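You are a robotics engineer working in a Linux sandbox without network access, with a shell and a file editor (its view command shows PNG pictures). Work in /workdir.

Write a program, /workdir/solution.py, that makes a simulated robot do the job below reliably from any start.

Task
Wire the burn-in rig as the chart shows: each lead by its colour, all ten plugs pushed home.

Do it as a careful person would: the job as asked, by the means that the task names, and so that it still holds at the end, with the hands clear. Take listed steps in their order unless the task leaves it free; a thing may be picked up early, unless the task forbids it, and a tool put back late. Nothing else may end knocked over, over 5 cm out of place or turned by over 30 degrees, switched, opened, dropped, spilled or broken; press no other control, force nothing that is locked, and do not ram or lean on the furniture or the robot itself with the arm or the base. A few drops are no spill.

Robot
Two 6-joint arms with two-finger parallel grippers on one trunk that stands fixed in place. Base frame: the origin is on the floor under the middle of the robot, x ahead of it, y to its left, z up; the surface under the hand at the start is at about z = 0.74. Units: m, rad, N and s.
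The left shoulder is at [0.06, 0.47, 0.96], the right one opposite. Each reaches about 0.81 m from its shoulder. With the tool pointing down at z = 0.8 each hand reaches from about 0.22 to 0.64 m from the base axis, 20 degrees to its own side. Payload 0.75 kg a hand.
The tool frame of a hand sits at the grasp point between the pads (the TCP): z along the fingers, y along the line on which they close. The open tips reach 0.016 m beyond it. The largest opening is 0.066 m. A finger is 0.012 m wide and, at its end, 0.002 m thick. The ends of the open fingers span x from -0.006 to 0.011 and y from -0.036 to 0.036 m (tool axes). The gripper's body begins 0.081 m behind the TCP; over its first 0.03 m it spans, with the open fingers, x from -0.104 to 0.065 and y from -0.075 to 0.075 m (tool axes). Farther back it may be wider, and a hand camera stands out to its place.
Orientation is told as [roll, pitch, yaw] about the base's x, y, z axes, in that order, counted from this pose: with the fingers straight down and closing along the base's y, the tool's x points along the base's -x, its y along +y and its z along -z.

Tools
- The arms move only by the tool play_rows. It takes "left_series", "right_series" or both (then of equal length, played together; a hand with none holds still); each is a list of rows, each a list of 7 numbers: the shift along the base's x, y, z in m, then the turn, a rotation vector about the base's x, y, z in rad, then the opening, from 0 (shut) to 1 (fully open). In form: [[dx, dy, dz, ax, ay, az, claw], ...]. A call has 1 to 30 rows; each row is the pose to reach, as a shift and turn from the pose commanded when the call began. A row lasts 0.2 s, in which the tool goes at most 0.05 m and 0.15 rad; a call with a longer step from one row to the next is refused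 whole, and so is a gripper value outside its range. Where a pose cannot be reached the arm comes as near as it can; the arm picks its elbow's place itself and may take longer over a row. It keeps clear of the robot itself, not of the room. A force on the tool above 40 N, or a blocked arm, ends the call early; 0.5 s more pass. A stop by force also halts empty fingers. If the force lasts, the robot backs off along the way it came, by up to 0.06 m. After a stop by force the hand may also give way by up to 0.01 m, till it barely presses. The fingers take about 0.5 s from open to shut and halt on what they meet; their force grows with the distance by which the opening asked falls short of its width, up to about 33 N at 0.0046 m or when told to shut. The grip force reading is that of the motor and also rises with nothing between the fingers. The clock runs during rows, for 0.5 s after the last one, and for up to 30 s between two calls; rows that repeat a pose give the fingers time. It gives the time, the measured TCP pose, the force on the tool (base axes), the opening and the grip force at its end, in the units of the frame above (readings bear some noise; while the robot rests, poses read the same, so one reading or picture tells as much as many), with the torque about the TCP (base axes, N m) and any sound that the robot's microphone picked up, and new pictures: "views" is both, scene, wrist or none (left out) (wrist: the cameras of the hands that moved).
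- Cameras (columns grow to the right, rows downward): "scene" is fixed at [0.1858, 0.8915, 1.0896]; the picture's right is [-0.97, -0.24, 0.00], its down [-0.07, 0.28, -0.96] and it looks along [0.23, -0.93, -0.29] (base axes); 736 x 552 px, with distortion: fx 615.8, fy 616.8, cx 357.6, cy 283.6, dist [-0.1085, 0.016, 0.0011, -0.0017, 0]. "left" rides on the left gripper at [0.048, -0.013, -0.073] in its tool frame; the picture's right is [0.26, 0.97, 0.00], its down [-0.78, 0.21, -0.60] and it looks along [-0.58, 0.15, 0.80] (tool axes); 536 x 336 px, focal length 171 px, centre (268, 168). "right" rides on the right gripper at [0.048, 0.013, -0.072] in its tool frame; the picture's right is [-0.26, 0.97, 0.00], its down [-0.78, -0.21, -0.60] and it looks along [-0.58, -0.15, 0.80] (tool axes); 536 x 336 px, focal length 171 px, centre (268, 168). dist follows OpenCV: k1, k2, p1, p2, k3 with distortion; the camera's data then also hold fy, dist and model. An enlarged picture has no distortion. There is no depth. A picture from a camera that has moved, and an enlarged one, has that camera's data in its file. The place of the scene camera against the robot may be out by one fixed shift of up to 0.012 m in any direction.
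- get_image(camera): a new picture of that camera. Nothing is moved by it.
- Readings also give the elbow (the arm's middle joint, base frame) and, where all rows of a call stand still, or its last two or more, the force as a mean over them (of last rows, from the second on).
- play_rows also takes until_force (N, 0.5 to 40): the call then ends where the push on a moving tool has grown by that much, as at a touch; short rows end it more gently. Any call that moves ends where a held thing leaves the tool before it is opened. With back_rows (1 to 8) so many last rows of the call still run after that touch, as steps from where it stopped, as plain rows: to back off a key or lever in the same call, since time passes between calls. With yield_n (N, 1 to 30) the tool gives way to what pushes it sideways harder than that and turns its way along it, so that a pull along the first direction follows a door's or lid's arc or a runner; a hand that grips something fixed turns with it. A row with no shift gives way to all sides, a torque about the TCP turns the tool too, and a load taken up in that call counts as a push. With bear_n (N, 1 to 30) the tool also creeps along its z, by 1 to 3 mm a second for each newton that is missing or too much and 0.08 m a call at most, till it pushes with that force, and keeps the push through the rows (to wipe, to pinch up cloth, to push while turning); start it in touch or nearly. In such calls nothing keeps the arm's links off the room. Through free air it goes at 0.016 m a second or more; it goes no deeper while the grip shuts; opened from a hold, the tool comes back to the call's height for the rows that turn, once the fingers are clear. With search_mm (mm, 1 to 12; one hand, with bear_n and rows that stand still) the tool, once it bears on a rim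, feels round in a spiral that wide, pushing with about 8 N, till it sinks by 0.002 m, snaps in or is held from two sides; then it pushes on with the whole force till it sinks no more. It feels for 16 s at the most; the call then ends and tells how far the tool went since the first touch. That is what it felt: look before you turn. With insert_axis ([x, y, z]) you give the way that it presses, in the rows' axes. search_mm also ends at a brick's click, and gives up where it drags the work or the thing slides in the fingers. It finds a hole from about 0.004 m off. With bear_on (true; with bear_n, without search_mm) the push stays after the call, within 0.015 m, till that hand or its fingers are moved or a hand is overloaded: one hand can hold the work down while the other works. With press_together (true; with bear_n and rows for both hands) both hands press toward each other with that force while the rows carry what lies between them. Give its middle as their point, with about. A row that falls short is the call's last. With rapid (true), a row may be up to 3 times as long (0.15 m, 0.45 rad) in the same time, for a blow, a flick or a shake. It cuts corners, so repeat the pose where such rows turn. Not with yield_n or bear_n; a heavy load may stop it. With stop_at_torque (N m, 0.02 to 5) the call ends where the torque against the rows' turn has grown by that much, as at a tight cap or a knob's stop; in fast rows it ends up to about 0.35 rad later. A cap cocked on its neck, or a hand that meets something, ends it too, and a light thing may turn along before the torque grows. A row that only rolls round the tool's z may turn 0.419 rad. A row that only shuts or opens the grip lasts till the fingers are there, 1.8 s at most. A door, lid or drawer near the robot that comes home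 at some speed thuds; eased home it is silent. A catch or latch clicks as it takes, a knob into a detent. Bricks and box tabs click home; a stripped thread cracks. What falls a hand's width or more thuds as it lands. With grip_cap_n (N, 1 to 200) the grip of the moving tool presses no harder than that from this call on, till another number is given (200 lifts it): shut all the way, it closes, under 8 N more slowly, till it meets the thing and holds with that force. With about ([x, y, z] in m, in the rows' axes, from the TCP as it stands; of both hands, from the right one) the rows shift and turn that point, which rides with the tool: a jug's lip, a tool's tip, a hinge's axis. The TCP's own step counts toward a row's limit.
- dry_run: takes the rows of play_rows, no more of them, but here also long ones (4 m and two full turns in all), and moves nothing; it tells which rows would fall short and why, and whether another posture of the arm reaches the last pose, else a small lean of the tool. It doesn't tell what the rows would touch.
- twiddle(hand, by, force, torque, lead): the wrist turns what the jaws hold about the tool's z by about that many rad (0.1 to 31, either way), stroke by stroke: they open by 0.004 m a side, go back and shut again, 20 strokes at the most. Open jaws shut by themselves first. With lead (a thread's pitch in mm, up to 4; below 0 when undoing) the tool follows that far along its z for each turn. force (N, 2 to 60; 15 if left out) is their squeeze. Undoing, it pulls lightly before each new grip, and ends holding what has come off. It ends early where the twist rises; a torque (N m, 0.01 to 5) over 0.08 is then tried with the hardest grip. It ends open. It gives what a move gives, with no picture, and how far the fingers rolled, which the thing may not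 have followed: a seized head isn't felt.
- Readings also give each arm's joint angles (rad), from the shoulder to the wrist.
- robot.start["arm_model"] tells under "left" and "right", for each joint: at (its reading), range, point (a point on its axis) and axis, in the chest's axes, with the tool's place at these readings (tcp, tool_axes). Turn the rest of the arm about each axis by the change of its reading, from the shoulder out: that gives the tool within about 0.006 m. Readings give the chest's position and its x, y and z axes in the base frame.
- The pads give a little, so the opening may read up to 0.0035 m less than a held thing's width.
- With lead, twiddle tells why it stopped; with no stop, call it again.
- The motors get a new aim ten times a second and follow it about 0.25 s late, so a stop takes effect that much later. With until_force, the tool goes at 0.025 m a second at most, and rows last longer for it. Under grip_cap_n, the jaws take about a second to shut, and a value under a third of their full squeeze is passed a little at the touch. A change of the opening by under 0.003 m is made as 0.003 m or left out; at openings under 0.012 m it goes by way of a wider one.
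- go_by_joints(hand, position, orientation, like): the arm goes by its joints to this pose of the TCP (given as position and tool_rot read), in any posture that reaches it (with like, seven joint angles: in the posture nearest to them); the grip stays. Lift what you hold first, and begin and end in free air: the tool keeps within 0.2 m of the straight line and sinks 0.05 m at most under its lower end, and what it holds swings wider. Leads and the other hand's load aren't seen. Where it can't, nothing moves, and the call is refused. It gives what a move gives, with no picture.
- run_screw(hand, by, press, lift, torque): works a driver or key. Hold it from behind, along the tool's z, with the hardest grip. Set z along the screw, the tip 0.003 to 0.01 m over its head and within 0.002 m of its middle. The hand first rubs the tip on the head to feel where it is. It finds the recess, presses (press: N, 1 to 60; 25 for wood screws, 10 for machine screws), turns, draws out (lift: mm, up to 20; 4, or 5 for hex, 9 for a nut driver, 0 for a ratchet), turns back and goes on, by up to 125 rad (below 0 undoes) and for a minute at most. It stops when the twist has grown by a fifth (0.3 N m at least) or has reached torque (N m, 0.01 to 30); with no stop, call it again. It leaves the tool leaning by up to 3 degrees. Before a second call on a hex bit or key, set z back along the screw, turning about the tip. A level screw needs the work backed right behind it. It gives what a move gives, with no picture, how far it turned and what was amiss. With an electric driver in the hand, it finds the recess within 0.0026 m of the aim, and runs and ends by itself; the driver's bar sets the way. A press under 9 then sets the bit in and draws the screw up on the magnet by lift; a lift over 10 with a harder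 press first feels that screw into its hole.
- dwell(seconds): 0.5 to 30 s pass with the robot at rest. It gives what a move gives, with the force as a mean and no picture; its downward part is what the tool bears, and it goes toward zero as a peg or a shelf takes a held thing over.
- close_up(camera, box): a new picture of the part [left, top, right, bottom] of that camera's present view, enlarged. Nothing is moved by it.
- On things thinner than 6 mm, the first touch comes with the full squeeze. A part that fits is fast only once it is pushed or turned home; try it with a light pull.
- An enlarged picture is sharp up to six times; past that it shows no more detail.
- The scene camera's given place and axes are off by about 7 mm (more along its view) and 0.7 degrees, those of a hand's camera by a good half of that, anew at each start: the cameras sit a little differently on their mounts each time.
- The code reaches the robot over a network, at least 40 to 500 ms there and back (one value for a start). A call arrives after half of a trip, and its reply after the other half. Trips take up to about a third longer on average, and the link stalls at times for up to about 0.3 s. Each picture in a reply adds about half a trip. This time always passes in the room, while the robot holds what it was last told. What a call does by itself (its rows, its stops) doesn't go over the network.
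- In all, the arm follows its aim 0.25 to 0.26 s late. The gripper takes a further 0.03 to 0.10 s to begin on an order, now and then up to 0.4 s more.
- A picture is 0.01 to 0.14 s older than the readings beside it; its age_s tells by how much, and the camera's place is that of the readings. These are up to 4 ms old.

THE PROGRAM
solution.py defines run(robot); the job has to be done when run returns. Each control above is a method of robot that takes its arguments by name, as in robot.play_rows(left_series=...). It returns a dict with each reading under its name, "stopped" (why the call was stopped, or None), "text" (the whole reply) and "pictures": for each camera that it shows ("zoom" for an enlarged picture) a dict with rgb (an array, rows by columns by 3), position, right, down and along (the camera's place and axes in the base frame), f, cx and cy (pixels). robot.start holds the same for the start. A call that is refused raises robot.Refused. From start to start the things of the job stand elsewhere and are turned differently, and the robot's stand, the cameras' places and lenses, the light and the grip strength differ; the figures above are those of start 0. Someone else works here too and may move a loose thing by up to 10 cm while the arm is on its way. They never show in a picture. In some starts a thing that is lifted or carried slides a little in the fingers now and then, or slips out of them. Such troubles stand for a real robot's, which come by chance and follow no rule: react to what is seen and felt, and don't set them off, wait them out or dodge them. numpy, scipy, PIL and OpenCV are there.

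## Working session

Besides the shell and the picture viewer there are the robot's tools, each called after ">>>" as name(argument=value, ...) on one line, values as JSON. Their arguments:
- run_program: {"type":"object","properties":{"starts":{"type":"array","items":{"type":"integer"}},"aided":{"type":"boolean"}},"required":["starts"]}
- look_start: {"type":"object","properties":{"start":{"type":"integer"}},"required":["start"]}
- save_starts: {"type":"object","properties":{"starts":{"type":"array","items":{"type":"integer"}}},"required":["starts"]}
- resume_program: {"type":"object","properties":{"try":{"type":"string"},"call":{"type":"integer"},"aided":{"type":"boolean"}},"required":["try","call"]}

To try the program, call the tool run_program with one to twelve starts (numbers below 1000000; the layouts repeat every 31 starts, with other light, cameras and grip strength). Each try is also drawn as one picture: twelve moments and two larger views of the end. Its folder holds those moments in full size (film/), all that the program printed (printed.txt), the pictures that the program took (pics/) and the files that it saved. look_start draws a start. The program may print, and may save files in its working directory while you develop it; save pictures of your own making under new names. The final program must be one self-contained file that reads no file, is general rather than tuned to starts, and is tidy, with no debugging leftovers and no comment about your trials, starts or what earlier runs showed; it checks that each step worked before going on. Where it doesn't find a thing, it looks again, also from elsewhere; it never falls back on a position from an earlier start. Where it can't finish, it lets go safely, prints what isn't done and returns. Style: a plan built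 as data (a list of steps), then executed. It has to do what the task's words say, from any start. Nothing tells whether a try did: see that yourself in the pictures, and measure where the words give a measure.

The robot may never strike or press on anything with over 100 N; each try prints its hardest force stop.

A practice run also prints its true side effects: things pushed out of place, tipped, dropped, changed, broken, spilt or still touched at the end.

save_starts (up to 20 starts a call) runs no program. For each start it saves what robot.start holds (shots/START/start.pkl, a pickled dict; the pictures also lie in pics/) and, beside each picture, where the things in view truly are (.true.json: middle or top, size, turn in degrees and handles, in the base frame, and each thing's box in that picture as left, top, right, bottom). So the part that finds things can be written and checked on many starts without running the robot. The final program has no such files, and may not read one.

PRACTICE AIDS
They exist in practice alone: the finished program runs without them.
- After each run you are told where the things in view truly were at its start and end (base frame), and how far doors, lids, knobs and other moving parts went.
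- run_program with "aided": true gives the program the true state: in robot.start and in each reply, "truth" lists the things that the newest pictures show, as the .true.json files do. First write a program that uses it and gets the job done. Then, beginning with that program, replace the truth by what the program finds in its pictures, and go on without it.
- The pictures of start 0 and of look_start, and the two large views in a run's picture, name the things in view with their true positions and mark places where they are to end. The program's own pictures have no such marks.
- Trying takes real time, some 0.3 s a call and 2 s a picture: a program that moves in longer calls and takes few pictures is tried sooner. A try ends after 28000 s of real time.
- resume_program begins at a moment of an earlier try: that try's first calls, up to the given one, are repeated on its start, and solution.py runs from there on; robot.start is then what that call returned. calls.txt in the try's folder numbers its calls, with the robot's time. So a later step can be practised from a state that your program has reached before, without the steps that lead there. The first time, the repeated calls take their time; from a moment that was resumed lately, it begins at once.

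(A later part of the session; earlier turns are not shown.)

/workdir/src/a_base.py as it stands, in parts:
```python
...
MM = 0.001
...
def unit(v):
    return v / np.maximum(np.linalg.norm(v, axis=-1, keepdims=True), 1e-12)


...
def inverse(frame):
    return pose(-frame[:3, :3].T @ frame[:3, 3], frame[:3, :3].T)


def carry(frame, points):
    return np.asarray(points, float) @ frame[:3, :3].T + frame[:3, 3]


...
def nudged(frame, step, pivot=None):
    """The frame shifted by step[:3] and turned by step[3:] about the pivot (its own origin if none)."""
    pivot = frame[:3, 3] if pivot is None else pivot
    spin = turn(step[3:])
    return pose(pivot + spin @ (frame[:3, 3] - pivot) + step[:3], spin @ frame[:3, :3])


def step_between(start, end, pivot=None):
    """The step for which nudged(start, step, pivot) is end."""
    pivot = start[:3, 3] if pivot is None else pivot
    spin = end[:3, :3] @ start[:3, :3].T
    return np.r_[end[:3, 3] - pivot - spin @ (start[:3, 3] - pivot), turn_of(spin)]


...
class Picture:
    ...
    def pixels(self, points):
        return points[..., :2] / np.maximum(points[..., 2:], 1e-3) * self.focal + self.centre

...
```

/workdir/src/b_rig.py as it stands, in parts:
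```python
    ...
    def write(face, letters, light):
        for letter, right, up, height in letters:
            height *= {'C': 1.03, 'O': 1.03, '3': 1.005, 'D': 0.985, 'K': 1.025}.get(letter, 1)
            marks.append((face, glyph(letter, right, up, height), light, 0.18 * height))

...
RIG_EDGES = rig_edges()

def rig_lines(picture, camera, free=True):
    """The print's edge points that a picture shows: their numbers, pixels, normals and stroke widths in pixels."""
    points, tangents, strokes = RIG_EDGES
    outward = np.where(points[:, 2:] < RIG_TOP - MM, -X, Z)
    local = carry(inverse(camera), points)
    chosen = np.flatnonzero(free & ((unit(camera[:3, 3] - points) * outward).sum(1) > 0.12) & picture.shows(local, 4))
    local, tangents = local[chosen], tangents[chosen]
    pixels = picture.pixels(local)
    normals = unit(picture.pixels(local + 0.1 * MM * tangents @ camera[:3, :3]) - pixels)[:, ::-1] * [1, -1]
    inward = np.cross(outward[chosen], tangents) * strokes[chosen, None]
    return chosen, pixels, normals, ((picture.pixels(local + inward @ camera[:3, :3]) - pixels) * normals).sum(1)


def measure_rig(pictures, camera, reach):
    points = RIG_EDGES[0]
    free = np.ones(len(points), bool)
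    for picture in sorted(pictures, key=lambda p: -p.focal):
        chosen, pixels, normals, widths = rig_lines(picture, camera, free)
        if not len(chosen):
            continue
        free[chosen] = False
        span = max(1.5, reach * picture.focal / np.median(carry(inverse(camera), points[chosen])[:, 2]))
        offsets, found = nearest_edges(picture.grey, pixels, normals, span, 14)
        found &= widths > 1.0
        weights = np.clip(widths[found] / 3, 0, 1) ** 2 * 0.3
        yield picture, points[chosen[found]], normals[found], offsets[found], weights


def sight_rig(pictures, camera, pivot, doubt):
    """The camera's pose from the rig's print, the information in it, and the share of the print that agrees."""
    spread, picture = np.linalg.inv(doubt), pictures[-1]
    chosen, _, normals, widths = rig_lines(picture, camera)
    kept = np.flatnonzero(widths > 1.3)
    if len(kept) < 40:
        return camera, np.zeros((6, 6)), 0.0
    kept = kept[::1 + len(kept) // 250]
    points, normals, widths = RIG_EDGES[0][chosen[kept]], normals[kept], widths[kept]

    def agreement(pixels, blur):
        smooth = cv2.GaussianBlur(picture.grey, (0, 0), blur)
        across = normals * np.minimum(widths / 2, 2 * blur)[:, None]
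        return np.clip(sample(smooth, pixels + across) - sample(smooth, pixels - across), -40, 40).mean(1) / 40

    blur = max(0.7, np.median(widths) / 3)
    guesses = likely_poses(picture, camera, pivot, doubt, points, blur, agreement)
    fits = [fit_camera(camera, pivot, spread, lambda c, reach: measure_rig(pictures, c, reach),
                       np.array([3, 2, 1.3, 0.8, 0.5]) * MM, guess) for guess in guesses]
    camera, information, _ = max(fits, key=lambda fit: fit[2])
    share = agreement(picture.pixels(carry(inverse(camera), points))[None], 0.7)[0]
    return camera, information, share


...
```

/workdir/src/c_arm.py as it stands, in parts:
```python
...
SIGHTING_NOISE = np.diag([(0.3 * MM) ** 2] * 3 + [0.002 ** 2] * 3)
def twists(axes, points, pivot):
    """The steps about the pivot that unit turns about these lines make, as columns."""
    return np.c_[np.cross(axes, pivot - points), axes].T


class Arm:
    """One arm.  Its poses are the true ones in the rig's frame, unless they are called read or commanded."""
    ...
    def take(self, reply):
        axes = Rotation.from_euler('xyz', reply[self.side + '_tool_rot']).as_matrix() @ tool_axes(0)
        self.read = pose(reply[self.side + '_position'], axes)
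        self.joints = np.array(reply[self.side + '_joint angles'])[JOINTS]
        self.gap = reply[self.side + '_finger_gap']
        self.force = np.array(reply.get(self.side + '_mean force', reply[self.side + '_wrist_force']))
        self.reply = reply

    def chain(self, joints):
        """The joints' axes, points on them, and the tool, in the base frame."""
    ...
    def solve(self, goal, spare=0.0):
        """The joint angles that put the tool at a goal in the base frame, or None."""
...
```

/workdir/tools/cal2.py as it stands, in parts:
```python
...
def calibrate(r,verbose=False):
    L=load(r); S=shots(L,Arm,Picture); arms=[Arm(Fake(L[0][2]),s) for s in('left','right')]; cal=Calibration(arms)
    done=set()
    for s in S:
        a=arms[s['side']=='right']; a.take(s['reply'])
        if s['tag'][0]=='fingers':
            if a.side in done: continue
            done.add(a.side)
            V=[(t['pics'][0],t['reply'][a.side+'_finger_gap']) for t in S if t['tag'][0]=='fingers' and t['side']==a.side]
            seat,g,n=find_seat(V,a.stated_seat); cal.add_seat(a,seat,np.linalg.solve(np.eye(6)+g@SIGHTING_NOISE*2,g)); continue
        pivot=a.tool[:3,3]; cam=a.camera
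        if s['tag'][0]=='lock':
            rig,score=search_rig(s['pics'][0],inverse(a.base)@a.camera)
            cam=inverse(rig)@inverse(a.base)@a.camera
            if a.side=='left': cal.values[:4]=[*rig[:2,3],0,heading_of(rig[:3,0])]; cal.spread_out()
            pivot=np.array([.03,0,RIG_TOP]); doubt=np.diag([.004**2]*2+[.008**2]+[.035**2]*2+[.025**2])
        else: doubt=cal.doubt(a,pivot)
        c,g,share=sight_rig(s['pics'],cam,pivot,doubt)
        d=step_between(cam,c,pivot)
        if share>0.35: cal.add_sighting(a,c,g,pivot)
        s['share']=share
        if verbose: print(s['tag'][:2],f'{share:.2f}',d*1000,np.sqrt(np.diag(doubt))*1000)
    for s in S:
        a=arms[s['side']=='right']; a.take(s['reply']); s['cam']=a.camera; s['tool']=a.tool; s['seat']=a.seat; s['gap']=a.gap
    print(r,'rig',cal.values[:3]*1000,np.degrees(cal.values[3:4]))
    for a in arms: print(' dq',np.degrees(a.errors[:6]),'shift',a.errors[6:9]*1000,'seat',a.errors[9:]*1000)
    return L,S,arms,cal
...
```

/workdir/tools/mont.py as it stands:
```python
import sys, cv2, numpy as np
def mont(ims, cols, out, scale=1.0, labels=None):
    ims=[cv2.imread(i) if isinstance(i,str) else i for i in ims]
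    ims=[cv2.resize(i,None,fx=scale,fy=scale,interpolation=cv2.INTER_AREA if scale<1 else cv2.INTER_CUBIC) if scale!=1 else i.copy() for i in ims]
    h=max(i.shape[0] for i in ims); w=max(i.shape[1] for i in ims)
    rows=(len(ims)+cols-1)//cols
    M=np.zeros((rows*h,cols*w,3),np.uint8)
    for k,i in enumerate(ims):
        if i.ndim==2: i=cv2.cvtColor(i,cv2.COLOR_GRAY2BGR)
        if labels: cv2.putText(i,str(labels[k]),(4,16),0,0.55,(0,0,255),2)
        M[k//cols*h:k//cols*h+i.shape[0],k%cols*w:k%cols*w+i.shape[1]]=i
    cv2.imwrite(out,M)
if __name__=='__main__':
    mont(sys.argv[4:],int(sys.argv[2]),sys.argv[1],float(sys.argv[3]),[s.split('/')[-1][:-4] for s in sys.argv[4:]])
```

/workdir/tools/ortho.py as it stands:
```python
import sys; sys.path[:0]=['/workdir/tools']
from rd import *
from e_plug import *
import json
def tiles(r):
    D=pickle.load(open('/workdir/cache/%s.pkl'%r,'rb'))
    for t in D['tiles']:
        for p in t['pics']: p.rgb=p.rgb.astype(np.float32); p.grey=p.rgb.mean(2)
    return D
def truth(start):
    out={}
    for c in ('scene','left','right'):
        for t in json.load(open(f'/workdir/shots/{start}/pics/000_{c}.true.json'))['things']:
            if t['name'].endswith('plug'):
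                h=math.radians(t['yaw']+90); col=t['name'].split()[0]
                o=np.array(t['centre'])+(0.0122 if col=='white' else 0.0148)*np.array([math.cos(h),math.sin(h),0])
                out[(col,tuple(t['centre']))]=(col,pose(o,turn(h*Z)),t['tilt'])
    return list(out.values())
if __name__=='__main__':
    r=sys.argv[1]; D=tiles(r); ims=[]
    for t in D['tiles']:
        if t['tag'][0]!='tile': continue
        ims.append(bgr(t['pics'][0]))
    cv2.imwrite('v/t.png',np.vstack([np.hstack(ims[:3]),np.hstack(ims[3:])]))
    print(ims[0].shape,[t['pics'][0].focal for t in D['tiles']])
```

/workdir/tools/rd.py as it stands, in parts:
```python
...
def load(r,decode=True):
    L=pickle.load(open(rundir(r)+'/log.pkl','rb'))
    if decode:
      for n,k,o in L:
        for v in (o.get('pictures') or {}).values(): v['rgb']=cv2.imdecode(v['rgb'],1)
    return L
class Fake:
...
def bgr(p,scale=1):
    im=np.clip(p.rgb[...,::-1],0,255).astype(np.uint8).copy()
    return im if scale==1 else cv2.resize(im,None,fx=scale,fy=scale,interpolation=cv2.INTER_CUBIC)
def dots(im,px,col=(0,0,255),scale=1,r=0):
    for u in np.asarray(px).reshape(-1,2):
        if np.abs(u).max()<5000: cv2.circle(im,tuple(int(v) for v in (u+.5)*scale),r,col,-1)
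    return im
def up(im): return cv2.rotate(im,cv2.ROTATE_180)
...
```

View /workdir/runs/011_start15/film.png

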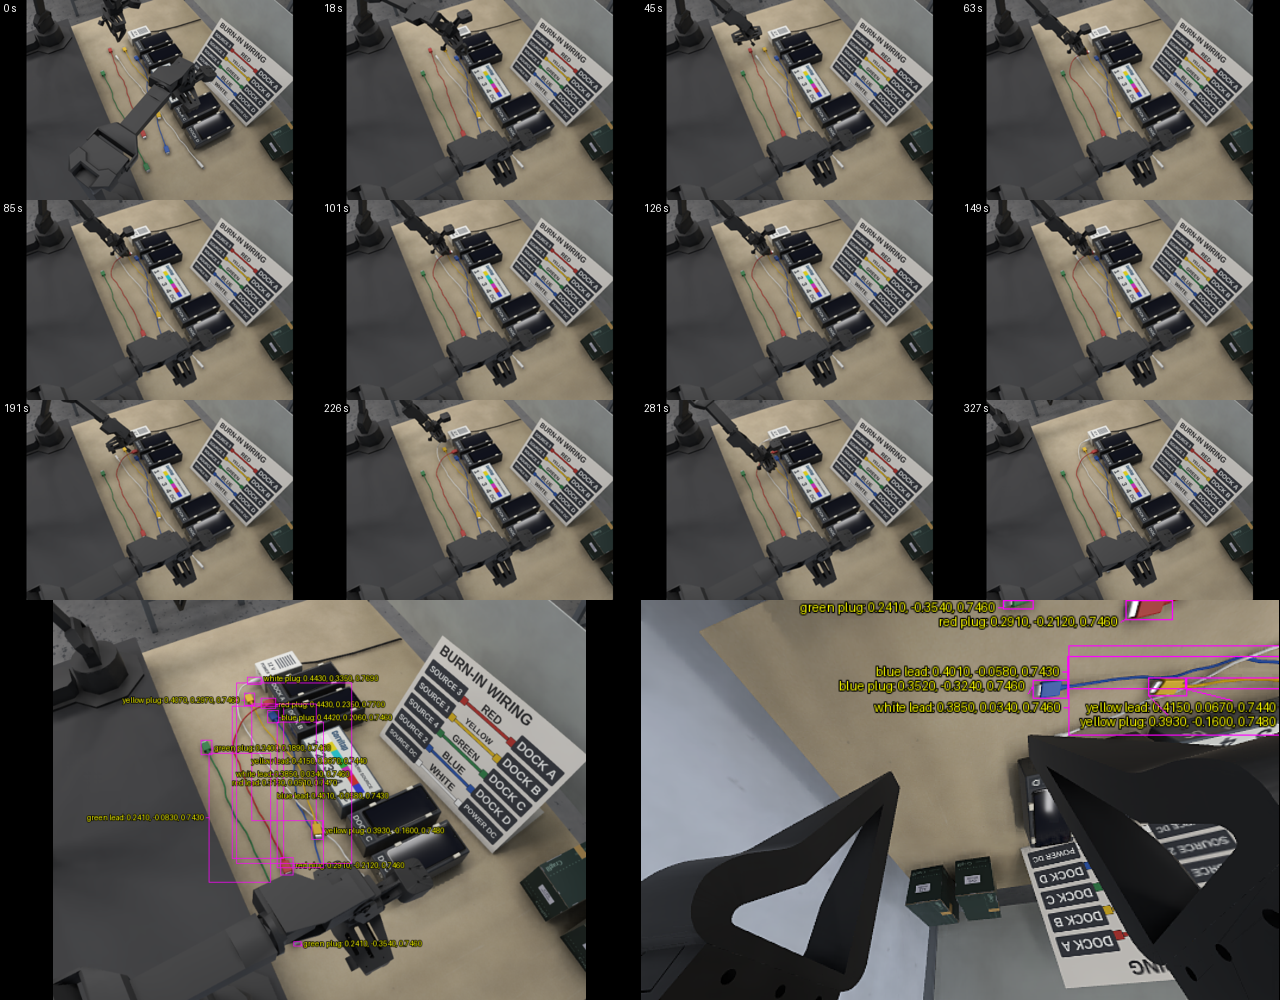

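```bash
cd /workdir && cat > tools/steps.py <<'EOF'
from rd import *
from c_arm import *
L=load('11:15',False); a=Arm(Fake(L[0][2]),'left'); cmd=a.read; on=False; prev=None
def ik(a,T,q):
    q=q.copy()
    for _ in range(5):
        ax,pt,t=a.chain(q); q+=np.linalg.solve(twists(ax,pt,t[:3,3]),step_between(t,T))
    return q
for n,k,o in L[1:]:
    if n=='note':
        on=k[0]=='steps'; continue
    if n=='play_rows':
        a.take(o)
        if 'left_series' in k:
            cmd=nudged(cmd,np.array(k['left_series'][-1][:6]))
            if o['stopped']: cmd=a.read; print(o['text'].split('\n')[0:3], [l for l in o['text'].split('\n') if 'stopped' in l or 'heard' in l or 'went' in l][-3:], [k for k in o if not k.startswith(('left_','right_'))])
        if on:
            q=ik(a,a.read,a.joints); qc=ik(a,cmd,a.joints)
            if prev is not None: print((qc-pc)*1000,'|',((q-prev)*1000).round(1),'|',((qc-q)*1000).round(1))
            prev=q; pc=qc
EOF
cd tools; python steps.py | sed 's/  */ /g' | cut -c1-330 | awk 'NR<=42||NR>60'
```

```text
Traceback (most recent call last):
  File "/workdir/tools/steps.py", line 3, in <module>
    L=load('11:15',False); a=Arm(Fake(L[0][2]),'left'); cmd=a.read; on=False; prev=None
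                             ~~~^^^^^^^^^^^^^^^^^^^^^^
  File "/workdir/src/c_arm.py", line 31, in __init__
    self.stated_seat = inverse(self.read) @ Picture(robot.start['pictures'][side]).stated
                                            ~~~~~~~^^^^^^^^^^^^^^^^^^^^^^^^^^^^^^^
  File "/workdir/src/a_base.py", line 80, in __init__
    self.grey = self.rgb.mean(2)
                ~~~~~~~~~~~~~^^^
numpy.exceptions.AxisError: axis 2 is out of bounds for array of dimension 1
```

```bash
cd /workdir && cat > tools/stand.py <<'EOF'
from ortho import *
ims=[]
for r in ('10_15','10_2'):
  D=tiles(r)
  for t in D['tiles']:
    if t['tag'][0]=='station' and t['side']=='left': last=t
  ims.append(up(bgr(last['pics'][0])))
ims+= [cv2.resize(cv2.imread(f'/workdir/shots/{s}/pics/000_scene.png'),(536,402)) for s in (15,2)]
ims=[np.clip(255*(i/255.)**0.55,0,255).astype(np.uint8) for i in ims]
cv2.imwrite('/workdir/v/t.png',np.vstack([np.hstack(ims[:2]),np.hstack(ims[2:])]))
EOF
cd tools; python stand.py
```

```text
(no output)
```

View /workdir/v/t.png

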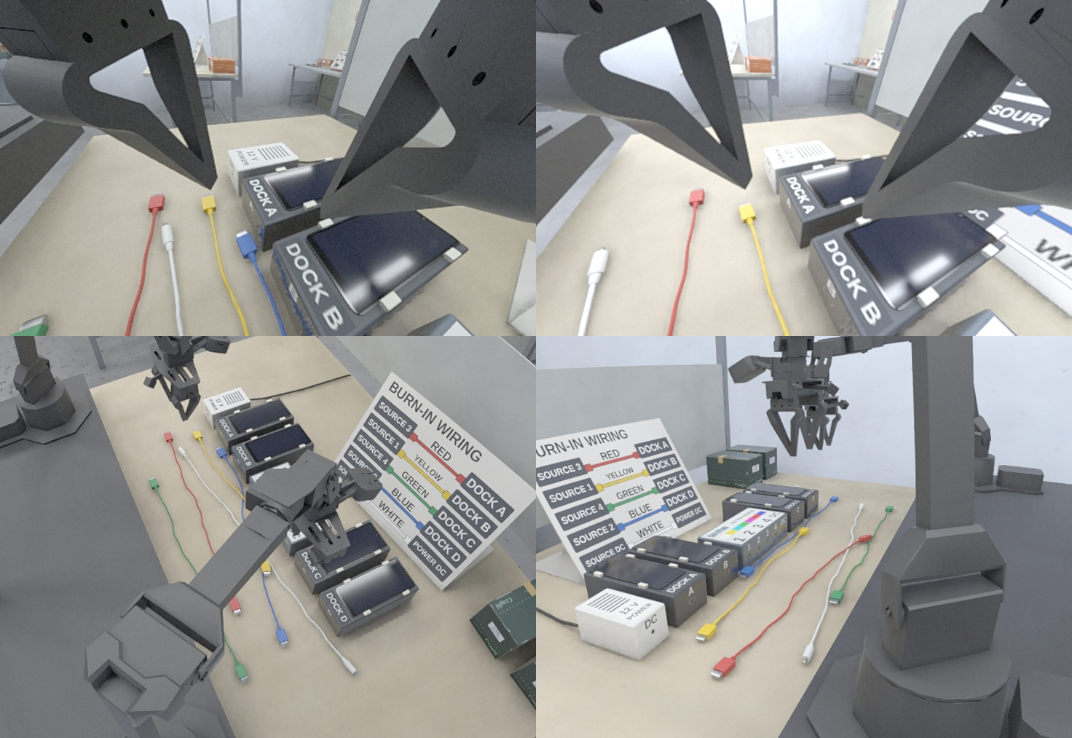

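```bash
cd /workdir/tools && sed -i "s/load('11:15',False)/load('11:15')/" steps.py && python steps.py | sed 's/  */ /g' | cut -c1-420 | awk 'NR<=42||NR>60' ; cat > stand.py <<'EOF'
from ortho import *
ims=[]
D=tiles('10_15'); T=[t for t in D['tiles'] if t['side']=='left']
for t in (T[3],T[5]):
    p=t['pics'][0]; im=np.clip(255*(bgr(p,2)/255.)**0.55,0,255).astype(np.uint8)
    for (x,z),col in (((0.16,0.74),(0,0,255)),((0.16,0.83),(0,255,0)),((0.18,0.83),(255,0,0))):
        pts=carry(inverse(t['cam'])@D['base'],[[x,y,z] for y in np.arange(-0.2,0.7,0.02)])
        dots(im,p.pixels(pts[pts[:,2]>0.02]),col,2,2)
    ims.append(up(im)[:,:500])
cv2.imwrite('/workdir/v/t.png',np.hstack(ims))
EOF
python stand.py
```

```text
['time: 55.5', 'left_position: [0.3357, 0.322, 0.7606]', 'left_tool_rot: [0.019, -0.525, 1.4]'] ["stopped in row 7 (left hand): the force on the tool changed by as much as was asked; the commanded pose now lies on the row's line, as far along as the tool got"] ['stopped', 'text', 'time', "left joints allow a turn about the tool's z of", 'chest position', 'chest axes', 'stopped in row 7 (left hand)', 'pictures']
[ -4.8 3.57 -7.49 7.57 -0.52 -12.48] | [ -6.7 2. -8.4 12.8 -0.8 -18. ] | [ 2.6 3.3 2.3 -76.9 -4.6 70.7]
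[ -4.75 3.59 -7.54 7.69 -0.46 -12.55] | [-2.8 5.6 -5.7 -0.2 -2.2 -4.1] | [ 0.7 1.3 0.5 -69.1 -2.9 62.3]
[ -4.7 3.62 -7.6 7.8 -0.4 -12.62] | [ -5.4 5.9 -9.8 7.4 1.6 -12.9] | [ 1.4 -0.9 2.7 -68.7 -4.8 62.5]
[ -4.65 3.65 -7.65 7.91 -0.34 -12.68] | [ -6.3 -0.1 -3.4 7.1 -2.6 -12.4] | [ 3.1 2.8 -1.5 -67.9 -2.6 62.2]
[ 4.65 -3.65 7.65 -7.91 0.34 12.68] | [ 0.7 0.5 -1. -4.5 2. 3.9] | [ 7. -1.4 7.2 -71.3 -4.3 71. ]
[ 4.7 -3.62 7.6 -7.8 0.4 12.62] | [-1.9 -0.4 -0.6 -0.6 -2. -0.5] | [ 13.6 -4.6 15.3 -78.5 -1.9 84.2]
[ 4.75 -3.59 7.54 -7.69 0.46 12.55] | [ 0.8 -0.2 6.6 -5.1 0.1 9.1] | [ 17.5 -8. 16.3 -81.1 -1.5 87.6]
[ 4.8 -3.57 7.49 -7.57 0.52 12.48] | [ 7. 1. 5.1 -11.6 1. 20.6] | [ 15.3 -12.5 18.7 -77. -2. 79.5]
[ 4.85 -3.54 7.44 -7.45 0.58 12.41] | [ 2.2 -0.5 7.5 1.3 -0.5 0.9] | [ 18. -15.5 18.7 -85.7 -0.9 91. ]
[ 4.9 -3.51 7.39 -7.32 0.64 12.33] | [ 6. 0. 2.3 -9.4 1.1 14. ] | [ 16.9 -19. 23.7 -83.6 -1.3 89.3]
[ 4.95 -3.49 7.33 -7.19 0.7 12.26] | [ 0.5 -0.9 9.5 -15.3 -1.7 16.5] | [ 21.3 -21.6 21.5 -75.5 1. 85.1]
[ 5. -3.46 7.28 -7.06 0.75 12.18] | [ 5.2 -6.5 8.4 2.3 0.9 3.8] | [ 21.1 -18.6 20.5 -84.9 0.9 93.5]
[ 5.06 -3.43 7.23 -6.92 0.81 12.09] | [ 9.2 -4.1 8.1 -11.9 2.4 20.6] | [ 16.9 -17.9 19.6 -79.9 -0.7 85. ]
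[ 5.11 -3.4 7.18 -6.79 0.86 12.01] | [ 2.6 -0.9 8.9 -16. -0.8 19.7] | [ 19.5 -20.4 17.9 -70.6 0.9 77.3]
[ -5.11 3.4 -7.18 6.79 -0.86 -12.01] | [ 0.4 -0.5 -0.2 12.8 0.7 -7.5] | [ 13.9 -16.5 11. -76.6 -0.6 72.7]
[ -5.06 3.43 -7.23 6.92 -0.81 -12.09] | [-0.4 -0.4 -0.2 2.9 -0.7 -8.6] | [ 9.2 -12.7 4. -72.6 -0.7 69.2]
[ -5. 3.46 -7.28 7.06 -0.75 -12.18] | [ -0.6 -0.7 -5.5 9.2 -1.4 -15.4] | [ 4.8 -8.5 2.2 -74.7 -0. 72.4]
[ -4.95 3.49 -7.33 7.19 -0.7 -12.26] | [-4.2 -0.5 -5.2 6.2 1.9 -9.5] | [ 4.1 -4.5 0. -73.7 -2.7 69.6]
[ -4.9 3.51 -7.39 7.32 -0.64 -12.33] | [ -5.1 1.3 -11.8 3.2 0. -7. ] | [ 4.3 -2.3 4.5 -69.6 -3.3 64.2]
[-5.31 -3.23 6.8 -9. -4.22 4.92] | [-5.7 -0.3 1. -7.7 -5.5 1.6] | [ 4.7 -5.3 10.3 -70.9 -2. 67.6]
[-5.37 -3.21 6.74 -9.12 -4.2 4.99] | [ -5.7 -0.2 4.8 -11.8 -5.8 0.4] | [ 5. -8.3 12.3 -68.2 -0.4 72.2]
[-5.42 -3.18 6.69 -9.26 -4.19 5.07] | [-6.9 0. 5.1 -1.1 -3.4 -2.7] | [ 6.5 -11.6 13.9 -76.4 -1.2 80. ]
[-5.47 -3.15 6.63 -9.39 -4.17 5.14] | [-4.9 -0.4 2.3 0.2 -2.7 -6.7] | [ 5.9 -14.3 18.3 -85.9 -2.7 91.8]
[-5.53 -3.12 6.58 -9.53 -4.15 5.22] | [ -3.7 -1.6 9.7 -15.9 -3.8 14. ] | [ 4.1 -15.9 15.2 -79.6 -3.1 83. ]
[ 5.53 3.12 -6.58 9.53 4.15 -5.22] | [ 0. -0. 0. 6.7 1.3 -0.1] | [ 9.6 -12.7 8.6 -76.7 -0.2 77.9]
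[ 5.47 3.15 -6.63 9.39 4.17 -5.14] | [-0.1 0.1 -0.7 1.8 3.2 -0.2] | [ 15.2 -9.7 2.7 -69.1 0.8 73. ]
[ 5.42 3.18 -6.69 9.26 4.19 -5.07] | [ 2.6 -0.9 -3.3 5. 1.7 0.9] | [ 18. -5.6 -0.7 -64.8 3.3 67. ]
[ 5.37 3.21 -6.74 9.12 4.2 -4.99] | [ 6.6 -0.3 -9. 13.9 6.1 -3.7] | [ 16.8 -2.1 1.5 -69.6 1.4 65.7]
[ 5.31 3.23 -6.8 9. 4.22 -4.92] | [ 4.2 1.5 -10.6 14.6 5.6 -10.9] | [ 17.9 -0.3 5.3 -75.2 -0. 71.8]
[ 5.26 3.26 -6.85 8.87 4.24 -4.85] | [ 6.1 4.3 -8.5 9.3 5.1 -4.5] | [ 17. -1.4 6.9 -75.6 -0.9 71.5]
[ 5.21 3.29 -6.91 8.74 4.26 -4.78] | [ 5.9 2.9 -7.1 8.9 6.1 -6.1] | [ 16.3 -1. 7.1 -75.8 -2.7 72.8]
[ 5.16 3.32 -6.97 8.62 4.27 -4.71] | [ 2.9 2.2 -3.3 2.6 2. -0.3] | [ 18.6 0.2 3.4 -69.8 -0.4 68.4]
[ 5.11 3.35 -7.02 8.5 4.29 -4.65] | [ 6.4 5.2 -10.4 10.9 6.8 -4.4] | [ 17.3 -1.7 6.8 -72.2 -2.9 68.1]
[ 5.06 3.37 -7.08 8.39 4.31 -4.58] | [ 5.3 1.8 -9.1 14.4 5.5 -11. ] | [ 17.1 -0.1 8.8 -78.2 -4.1 74.5]
[-5.06 -3.37 7.08 -8.39 -4.31 4.58] | [-0.8 -0.7 1.3 -9. -4.2 3.5] | [ 12.9 -2.8 14.6 -77.6 -4.3 75.6]
[-5.11 -3.35 7.02 -8.5 -4.29 4.65] | [ 0.5 0.5 1.4 -9.5 -3.1 2. ] | [ 7.3 -6.6 20.2 -76.5 -5.4 78.2]
[-5.16 -3.32 6.97 -8.62 -4.27 4.71] | [ -6.5 -0.8 9.1 -10.1 -7.8 0. ] | [ 8.6 -9.1 18.1 -75.1 -1.9 82.9]
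[-5.21 -3.29 6.91 -8.74 -4.26 4.78] | [-3.3 1.4 6.3 -8.2 -2.6 7. ] | [ 6.7 -13.8 18.7 -75.6 -3.5 80.7]
[-5.26 -3.26 6.85 -8.87 -4.24 4.85] | [-4.3 -1.6 8.4 -6.9 -5.5 2.9] | [ 5.7 -15.4 17.2 -77.6 -2.3 82.7]
[ -0. -7.24 0.1 15.38 3.31 -16.63] | [-0.8 -3.7 -0.4 12. 1. -5.2] | [ 6.5 -19. 17.6 -74.2 0.1 71.3]
[ -0. -7.21 0.03 15.19 3.43 -16.45] | [ 0.3 -5.1 0.8 13.5 4.5 -15.4] | [ 6.2 -21.1 16.8 -72.5 -1.1 70.3]
['time: 168.5', 'left_position: [0.4414, 0.232, 0.7838]', 'left_tool_rot: [0.073, -0.4, -0.134]'] ['the left tool went since the first touch: [0.0073, 0.0003, 0.0008]', 'heard: snap', 'stopped in row 3 (left hand): it sank and bears again, or is held from two sides; the commanded pose is now the measured one'] ['stopped', 'text', 'time', "left joints allow a turn about the tool's z of", 'the left tool went since the 
['time: 200.3', 'left_position: [0.3518, 0.2522, 0.7606]', 'left_tool_rot: [-0.002, -0.511, 1.613]'] ["stopped in row 7 (left hand): the force on the tool changed by as much as was asked; the commanded pose now lies on the row's line, as far along as the tool got"] ['stopped', 'text', 'time', "left joints allow a turn about the tool's z of", 'chest position', 'chest axes', 'stopped in row 7 (left hand)', 'pictures']
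['time: 236.5', 'left_position: [0.4392, 0.3312, 0.782]', 'left_tool_rot: [0.059, -0.445, -0.122]'] ['the left tool went since the first touch: [0.0058, -0.0002, 0.0004]', 'heard: snap', 'stopped in row 3 (left hand): it sank and bears again, or is held from two sides; the commanded pose is now the measured one'] ['stopped', 'text', 'time', "left joints allow a turn about the tool's z of", 'the left tool went since t
['time: 270.5', 'left_position: [0.2534, 0.1872, 0.7748]', 'left_tool_rot: [-0.004, -0.518, 1.506]'] ["stopped in row 3 (left hand): the force on the tool changed by as much as was asked (hand on the robot's body); the commanded pose now lies on the row's line, as far along as the tool got"] ['stopped', 'text', 'time', 'left hand out of reach, approached as far as the arm can', "left joints allow a turn about the too
```

View /workdir/v/t.png

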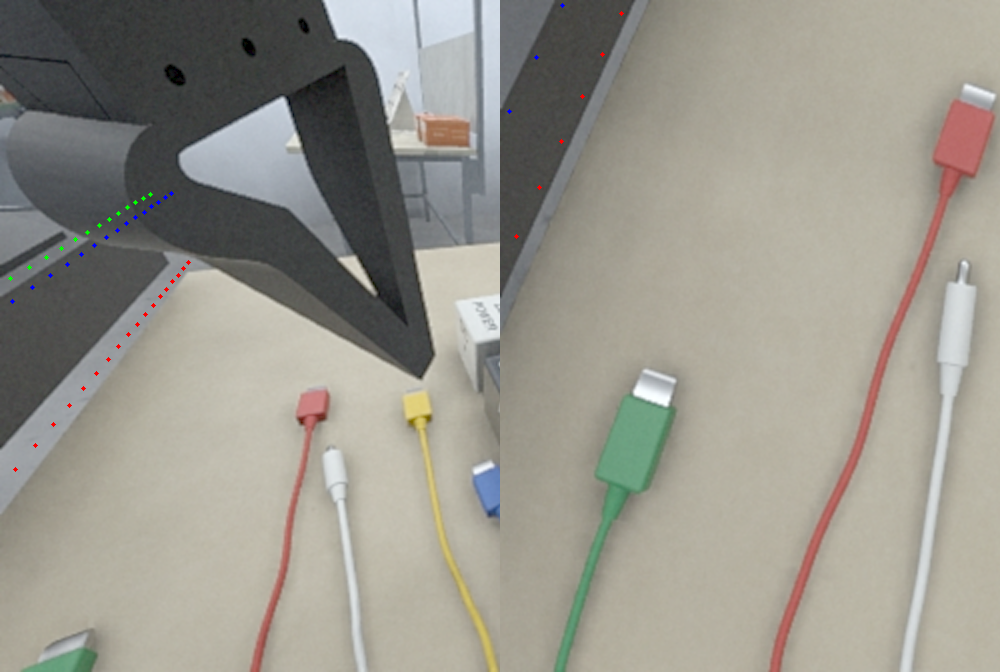

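```bash
cd /workdir && python - <<'EOF'
s=open('src/b_rig.py').read()
s=s.replace('''def rig_lines(picture, camera, free=True):''','''def rig_lines(picture, camera, free):''')
s=s.replace('''def measure_rig(pictures, camera, reach):
    points = RIG_EDGES[0]
    free = np.ones(len(points), bool)
''','''def measure_rig(pictures, camera, reach, unhidden):
    points, free = RIG_EDGES[0], unhidden.copy()
''')
s=s.replace('''def sight_rig(pictures, camera, pivot, doubt):''','''def sight_rig(pictures, camera, pivot, doubt, unhidden):''')
s=s.replace('''chosen, _, normals, widths = rig_lines(picture, camera)''','''chosen, _, normals, widths = rig_lines(picture, camera, unhidden)''')
s=s.replace('''measure_rig(pictures, c, reach),''','''measure_rig(pictures, c, reach, unhidden),''')
open('src/b_rig.py','w').write(s)
s=open('src/d_hand.py').read()
s+='''

def finger_bounds(height):
    """A finger's cross-section so far above its tip: front and rear x, and inner and outer y from its pad."""
    return -0.7 * MM - 0.375 * height, 9.2 * MM + 0.2 * height, 0.1 * height, 2 * MM + 0.46 * height


def past_fingers(seat, gap, local):
    """Which of the far points, given in the camera's axes, can be seen past the fingers."""
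    x, y, z = carry(seat, unit(local)[:, None] * np.arange(30, 115, 4)[:, None] * MM).T
    height, margin = 16.5 * MM - z, 2.5 * MM
    front, rear, inner, outer = finger_bounds(height)
    y = abs(y) - gap / 2
    return ~((height > -margin) & (x > front - margin) & (x < rear + margin)
             & (y > inner - margin) & (y < outer + margin)).any(0)
'''
open('src/d_hand.py','w').write(s)
s=open('tools/cal2.py').read()
s=s.replace("c,g,share=sight_rig(s['pics'],cam,pivot,doubt)","""free=past_fingers(a.seat,a.gap,carry(inverse(cam),RIG_EDGES[0]))
        c,g,share=sight_rig(s['pics'],cam,pivot,doubt,free)
        if s['tag'][0]=='lock':
            for k in range(3):
                c2,g2,sh2=sight_rig(s['pics'],c,pivot,doubt,free)
                if verbose: print('   again',f'{share:.2f} {sh2:.2f}',step_between(c,c2,pivot)*1000)
                if sh2<share+0.02: break
                c,g,share=c2,g2,sh2
            g=np.linalg.solve(np.eye(6)+g@SIGHTING_NOISE*25,g)
        if verbose and s['tag'][0]=='station':
            p=s['pics'][0]; im=bgr(p,2); l=carry(inverse(c),RIG_EDGES[0]); dots(im,p.pixels(l[free&(l[:,2]>.02)]),(0,255,0),2); dots(im,p.pixels(l[~free&(l[:,2]>.02)]),(0,0,255),2); cv2.imwrite('/workdir/v/t.png',up(im))""")
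s=s.replace("print(r,'rig',","print(r,np.array([s['share'] for s in S if 'share' in s]),'rig',").replace("    for a in arms: print(' dq'","    for a in arms*verbose: print(' dq'")
open('tools/cal2.py','w').write(s)
EOF
python tools/cal2.py 10:1 10:2 10:3 10:4 10:5 10:7 10:8 10:9 10:15 10:21 10:27;python tools/cal2.py 10:20
```

```text
10:1 [0.97 0.98 0.98 0.96 0.83 0.97 0.98 0.91 0.83 0.93 0.85 0.85 0.94 0.  ] rig [455.01  -2.49  -1.04] [-0.71]
10:2 [0.96 0.94 0.95 0.79 0.85 0.95 0.94 0.94 0.94 0.99 0.96 0.93 0.96 0.  ] rig [456.25   0.6    0.82] [0.04]
10:3 [0.96 0.97 0.97 0.95 0.93 0.97 0.   0.93 0.93 0.98 0.96 0.81 0.95 0.  ] rig [461.32 -51.95   1.13] [-0.24]
10:4 [0.96 0.96 0.98 0.96 0.93 0.96 0.   0.93 0.91 0.97 0.91 0.79 0.94 0.  ] rig [507.43 -50.99   1.31] [-0.04]
10:5 [0.95 0.95 0.97 0.93 0.92 0.95 0.   0.93 0.85 0.97 0.89 0.78 0.94 0.  ] rig [504.79 -47.76  -0.74] [0.29]
10:7 [0.94 0.88 0.91 0.71 0.75 0.94 0.94 0.97 0.94 0.94 0.93 0.93 0.93 0.  ] rig [456.2   -3.06  -1.  ] [-0.64]
10:8 [0.96 0.89 0.92 0.78 0.71 0.92 0.89 0.9  0.89 0.97 0.92 0.87 0.95 0.  ] rig [458.34  -1.96   1.31] [-0.94]
10:9 [0.92 0.94 0.96 0.86 0.84 0.93 0.95 0.97 0.94 0.99 0.98 0.91 0.97 0.  ] rig [453.27   2.     1.35] [0.54]
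10:15 [0.94 0.94 0.94 0.86 0.9  0.94 0.   0.92 0.96 0.97 0.97 0.81 0.93 0.  ] rig [463.16 -47.54   0.7 ] [0.53]
10:21 [0.95 0.95 0.97 0.87 0.9  0.95 0.   0.95 0.96 0.98 0.98 0.84 0.94 0.  ] rig [448.91 -52.78   1.43] [-0.48]
10:27 [0.98 0.96 0.98 0.97 0.91 0.96 0.   0.95 0.94 0.98 0.96 0.82 0.95 0.  ] rig [456.25 -47.33   0.8 ] [0.18]
   again 0.66 0.99 [-3.72  4.28  5.92  5.99 26.88  5.08]
   again 0.99 0.98 [-0.    0.    0.    0.    0.04 -0.  ]
('lock', 'left') 0.99 [-12.28  10.81  12.55 -37.1  -39.5   22.87] [ 4.  4.  8. 35. 35. 25.]
('station', 'left') 0.93 [-0.57  1.3  -1.02 -1.84 -6.85  0.18] [ 4.13  3.07  2.22 10.31  9.65 11.1 ]
('station', 'left') 0.95 [-5.72  0.46 -0.82 -3.54  0.54 -3.12] [3.86 0.71 0.75 3.38 3.88 3.19]
('station', 'left') 0.91 [ 0.35  0.61 -0.22  2.15 -0.61  1.47] [0.89 0.64 0.52 4.16 4.91 3.48]
('tile', 'left') 0.94 [-0.14 -0.11  0.12  2.77 -2.6   3.67] [0.66 0.7  0.55 3.59 3.97 3.22]
('tile', 'left') 0.98 [ 0.03  0.24 -0.47  2.11 -0.37  0.58] [0.92 0.56 0.74 2.64 3.01 2.6 ]
('tile', 'left') 0.00 [-0.  0.  0.  0.  0.  0.] [1.   0.77 0.62 2.49 2.73 2.43]
   again 0.91 0.92 [-0.    0.    0.   -0.   -0.03  0.  ]
('lock', 'right') 0.91 [ -5.57   5.28   9.4   -4.41 -57.97  -2.57] [ 4.  4.  8. 35. 35. 25.]
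('station', 'right') 0.88 [-3.84  0.88 -0.84 -2.82  0.27  3.94] [ 4.6   2.67  1.89 10.04  6.61 10.87]
('station', 'right') 0.98 [-1.18 -0.5   0.19  0.09 -1.52  2.45] [1.22 1.   0.64 2.85 3.59 2.84]
('station', 'right') 0.90 [ 0.54 -0.17 -0.06 -1.9  -0.49 -0.94] [0.77 0.72 0.49 4.78 4.6  3.43]
('tile', 'right') 0.79 [ 0.12 -0.17  0.07 -3.08 -0.77  0.89] [0.91 0.77 0.44 4.42 3.51 3.6 ]
('tile', 'right') 0.90 [-0.06 -0.16  0.   -1.33 -0.02 -0.73] [0.66 0.58 0.57 2.87 2.75 2.59]
('tile', 'right') 0.94 [-0.16 -0.32 -0.04 -1.77  0.79 -0.8 ] [0.8  0.73 0.57 2.61 2.75 2.41]
10:20 [0.99 0.93 0.95 0.91 0.94 0.98 0.   0.91 0.88 0.98 0.9  0.79 0.9  0.94] rig [ 465.78 -103.08   -0.78] [-0.31]
 dq [ 1.06 -0.08  0.3  -1.65 -3.83 -0.1 ] shift [-0.01 -1.27 -0.18] seat [ 1.96  0.9  -0.54 -0.26  9.44  2.35]
 dq [ 0.84  0.41 -0.09 -3.54 -1.89  0.39] shift [0.01 1.27 0.38] seat [ 0.56  3.13  5.55 -3.75  5.32  3.93]
```

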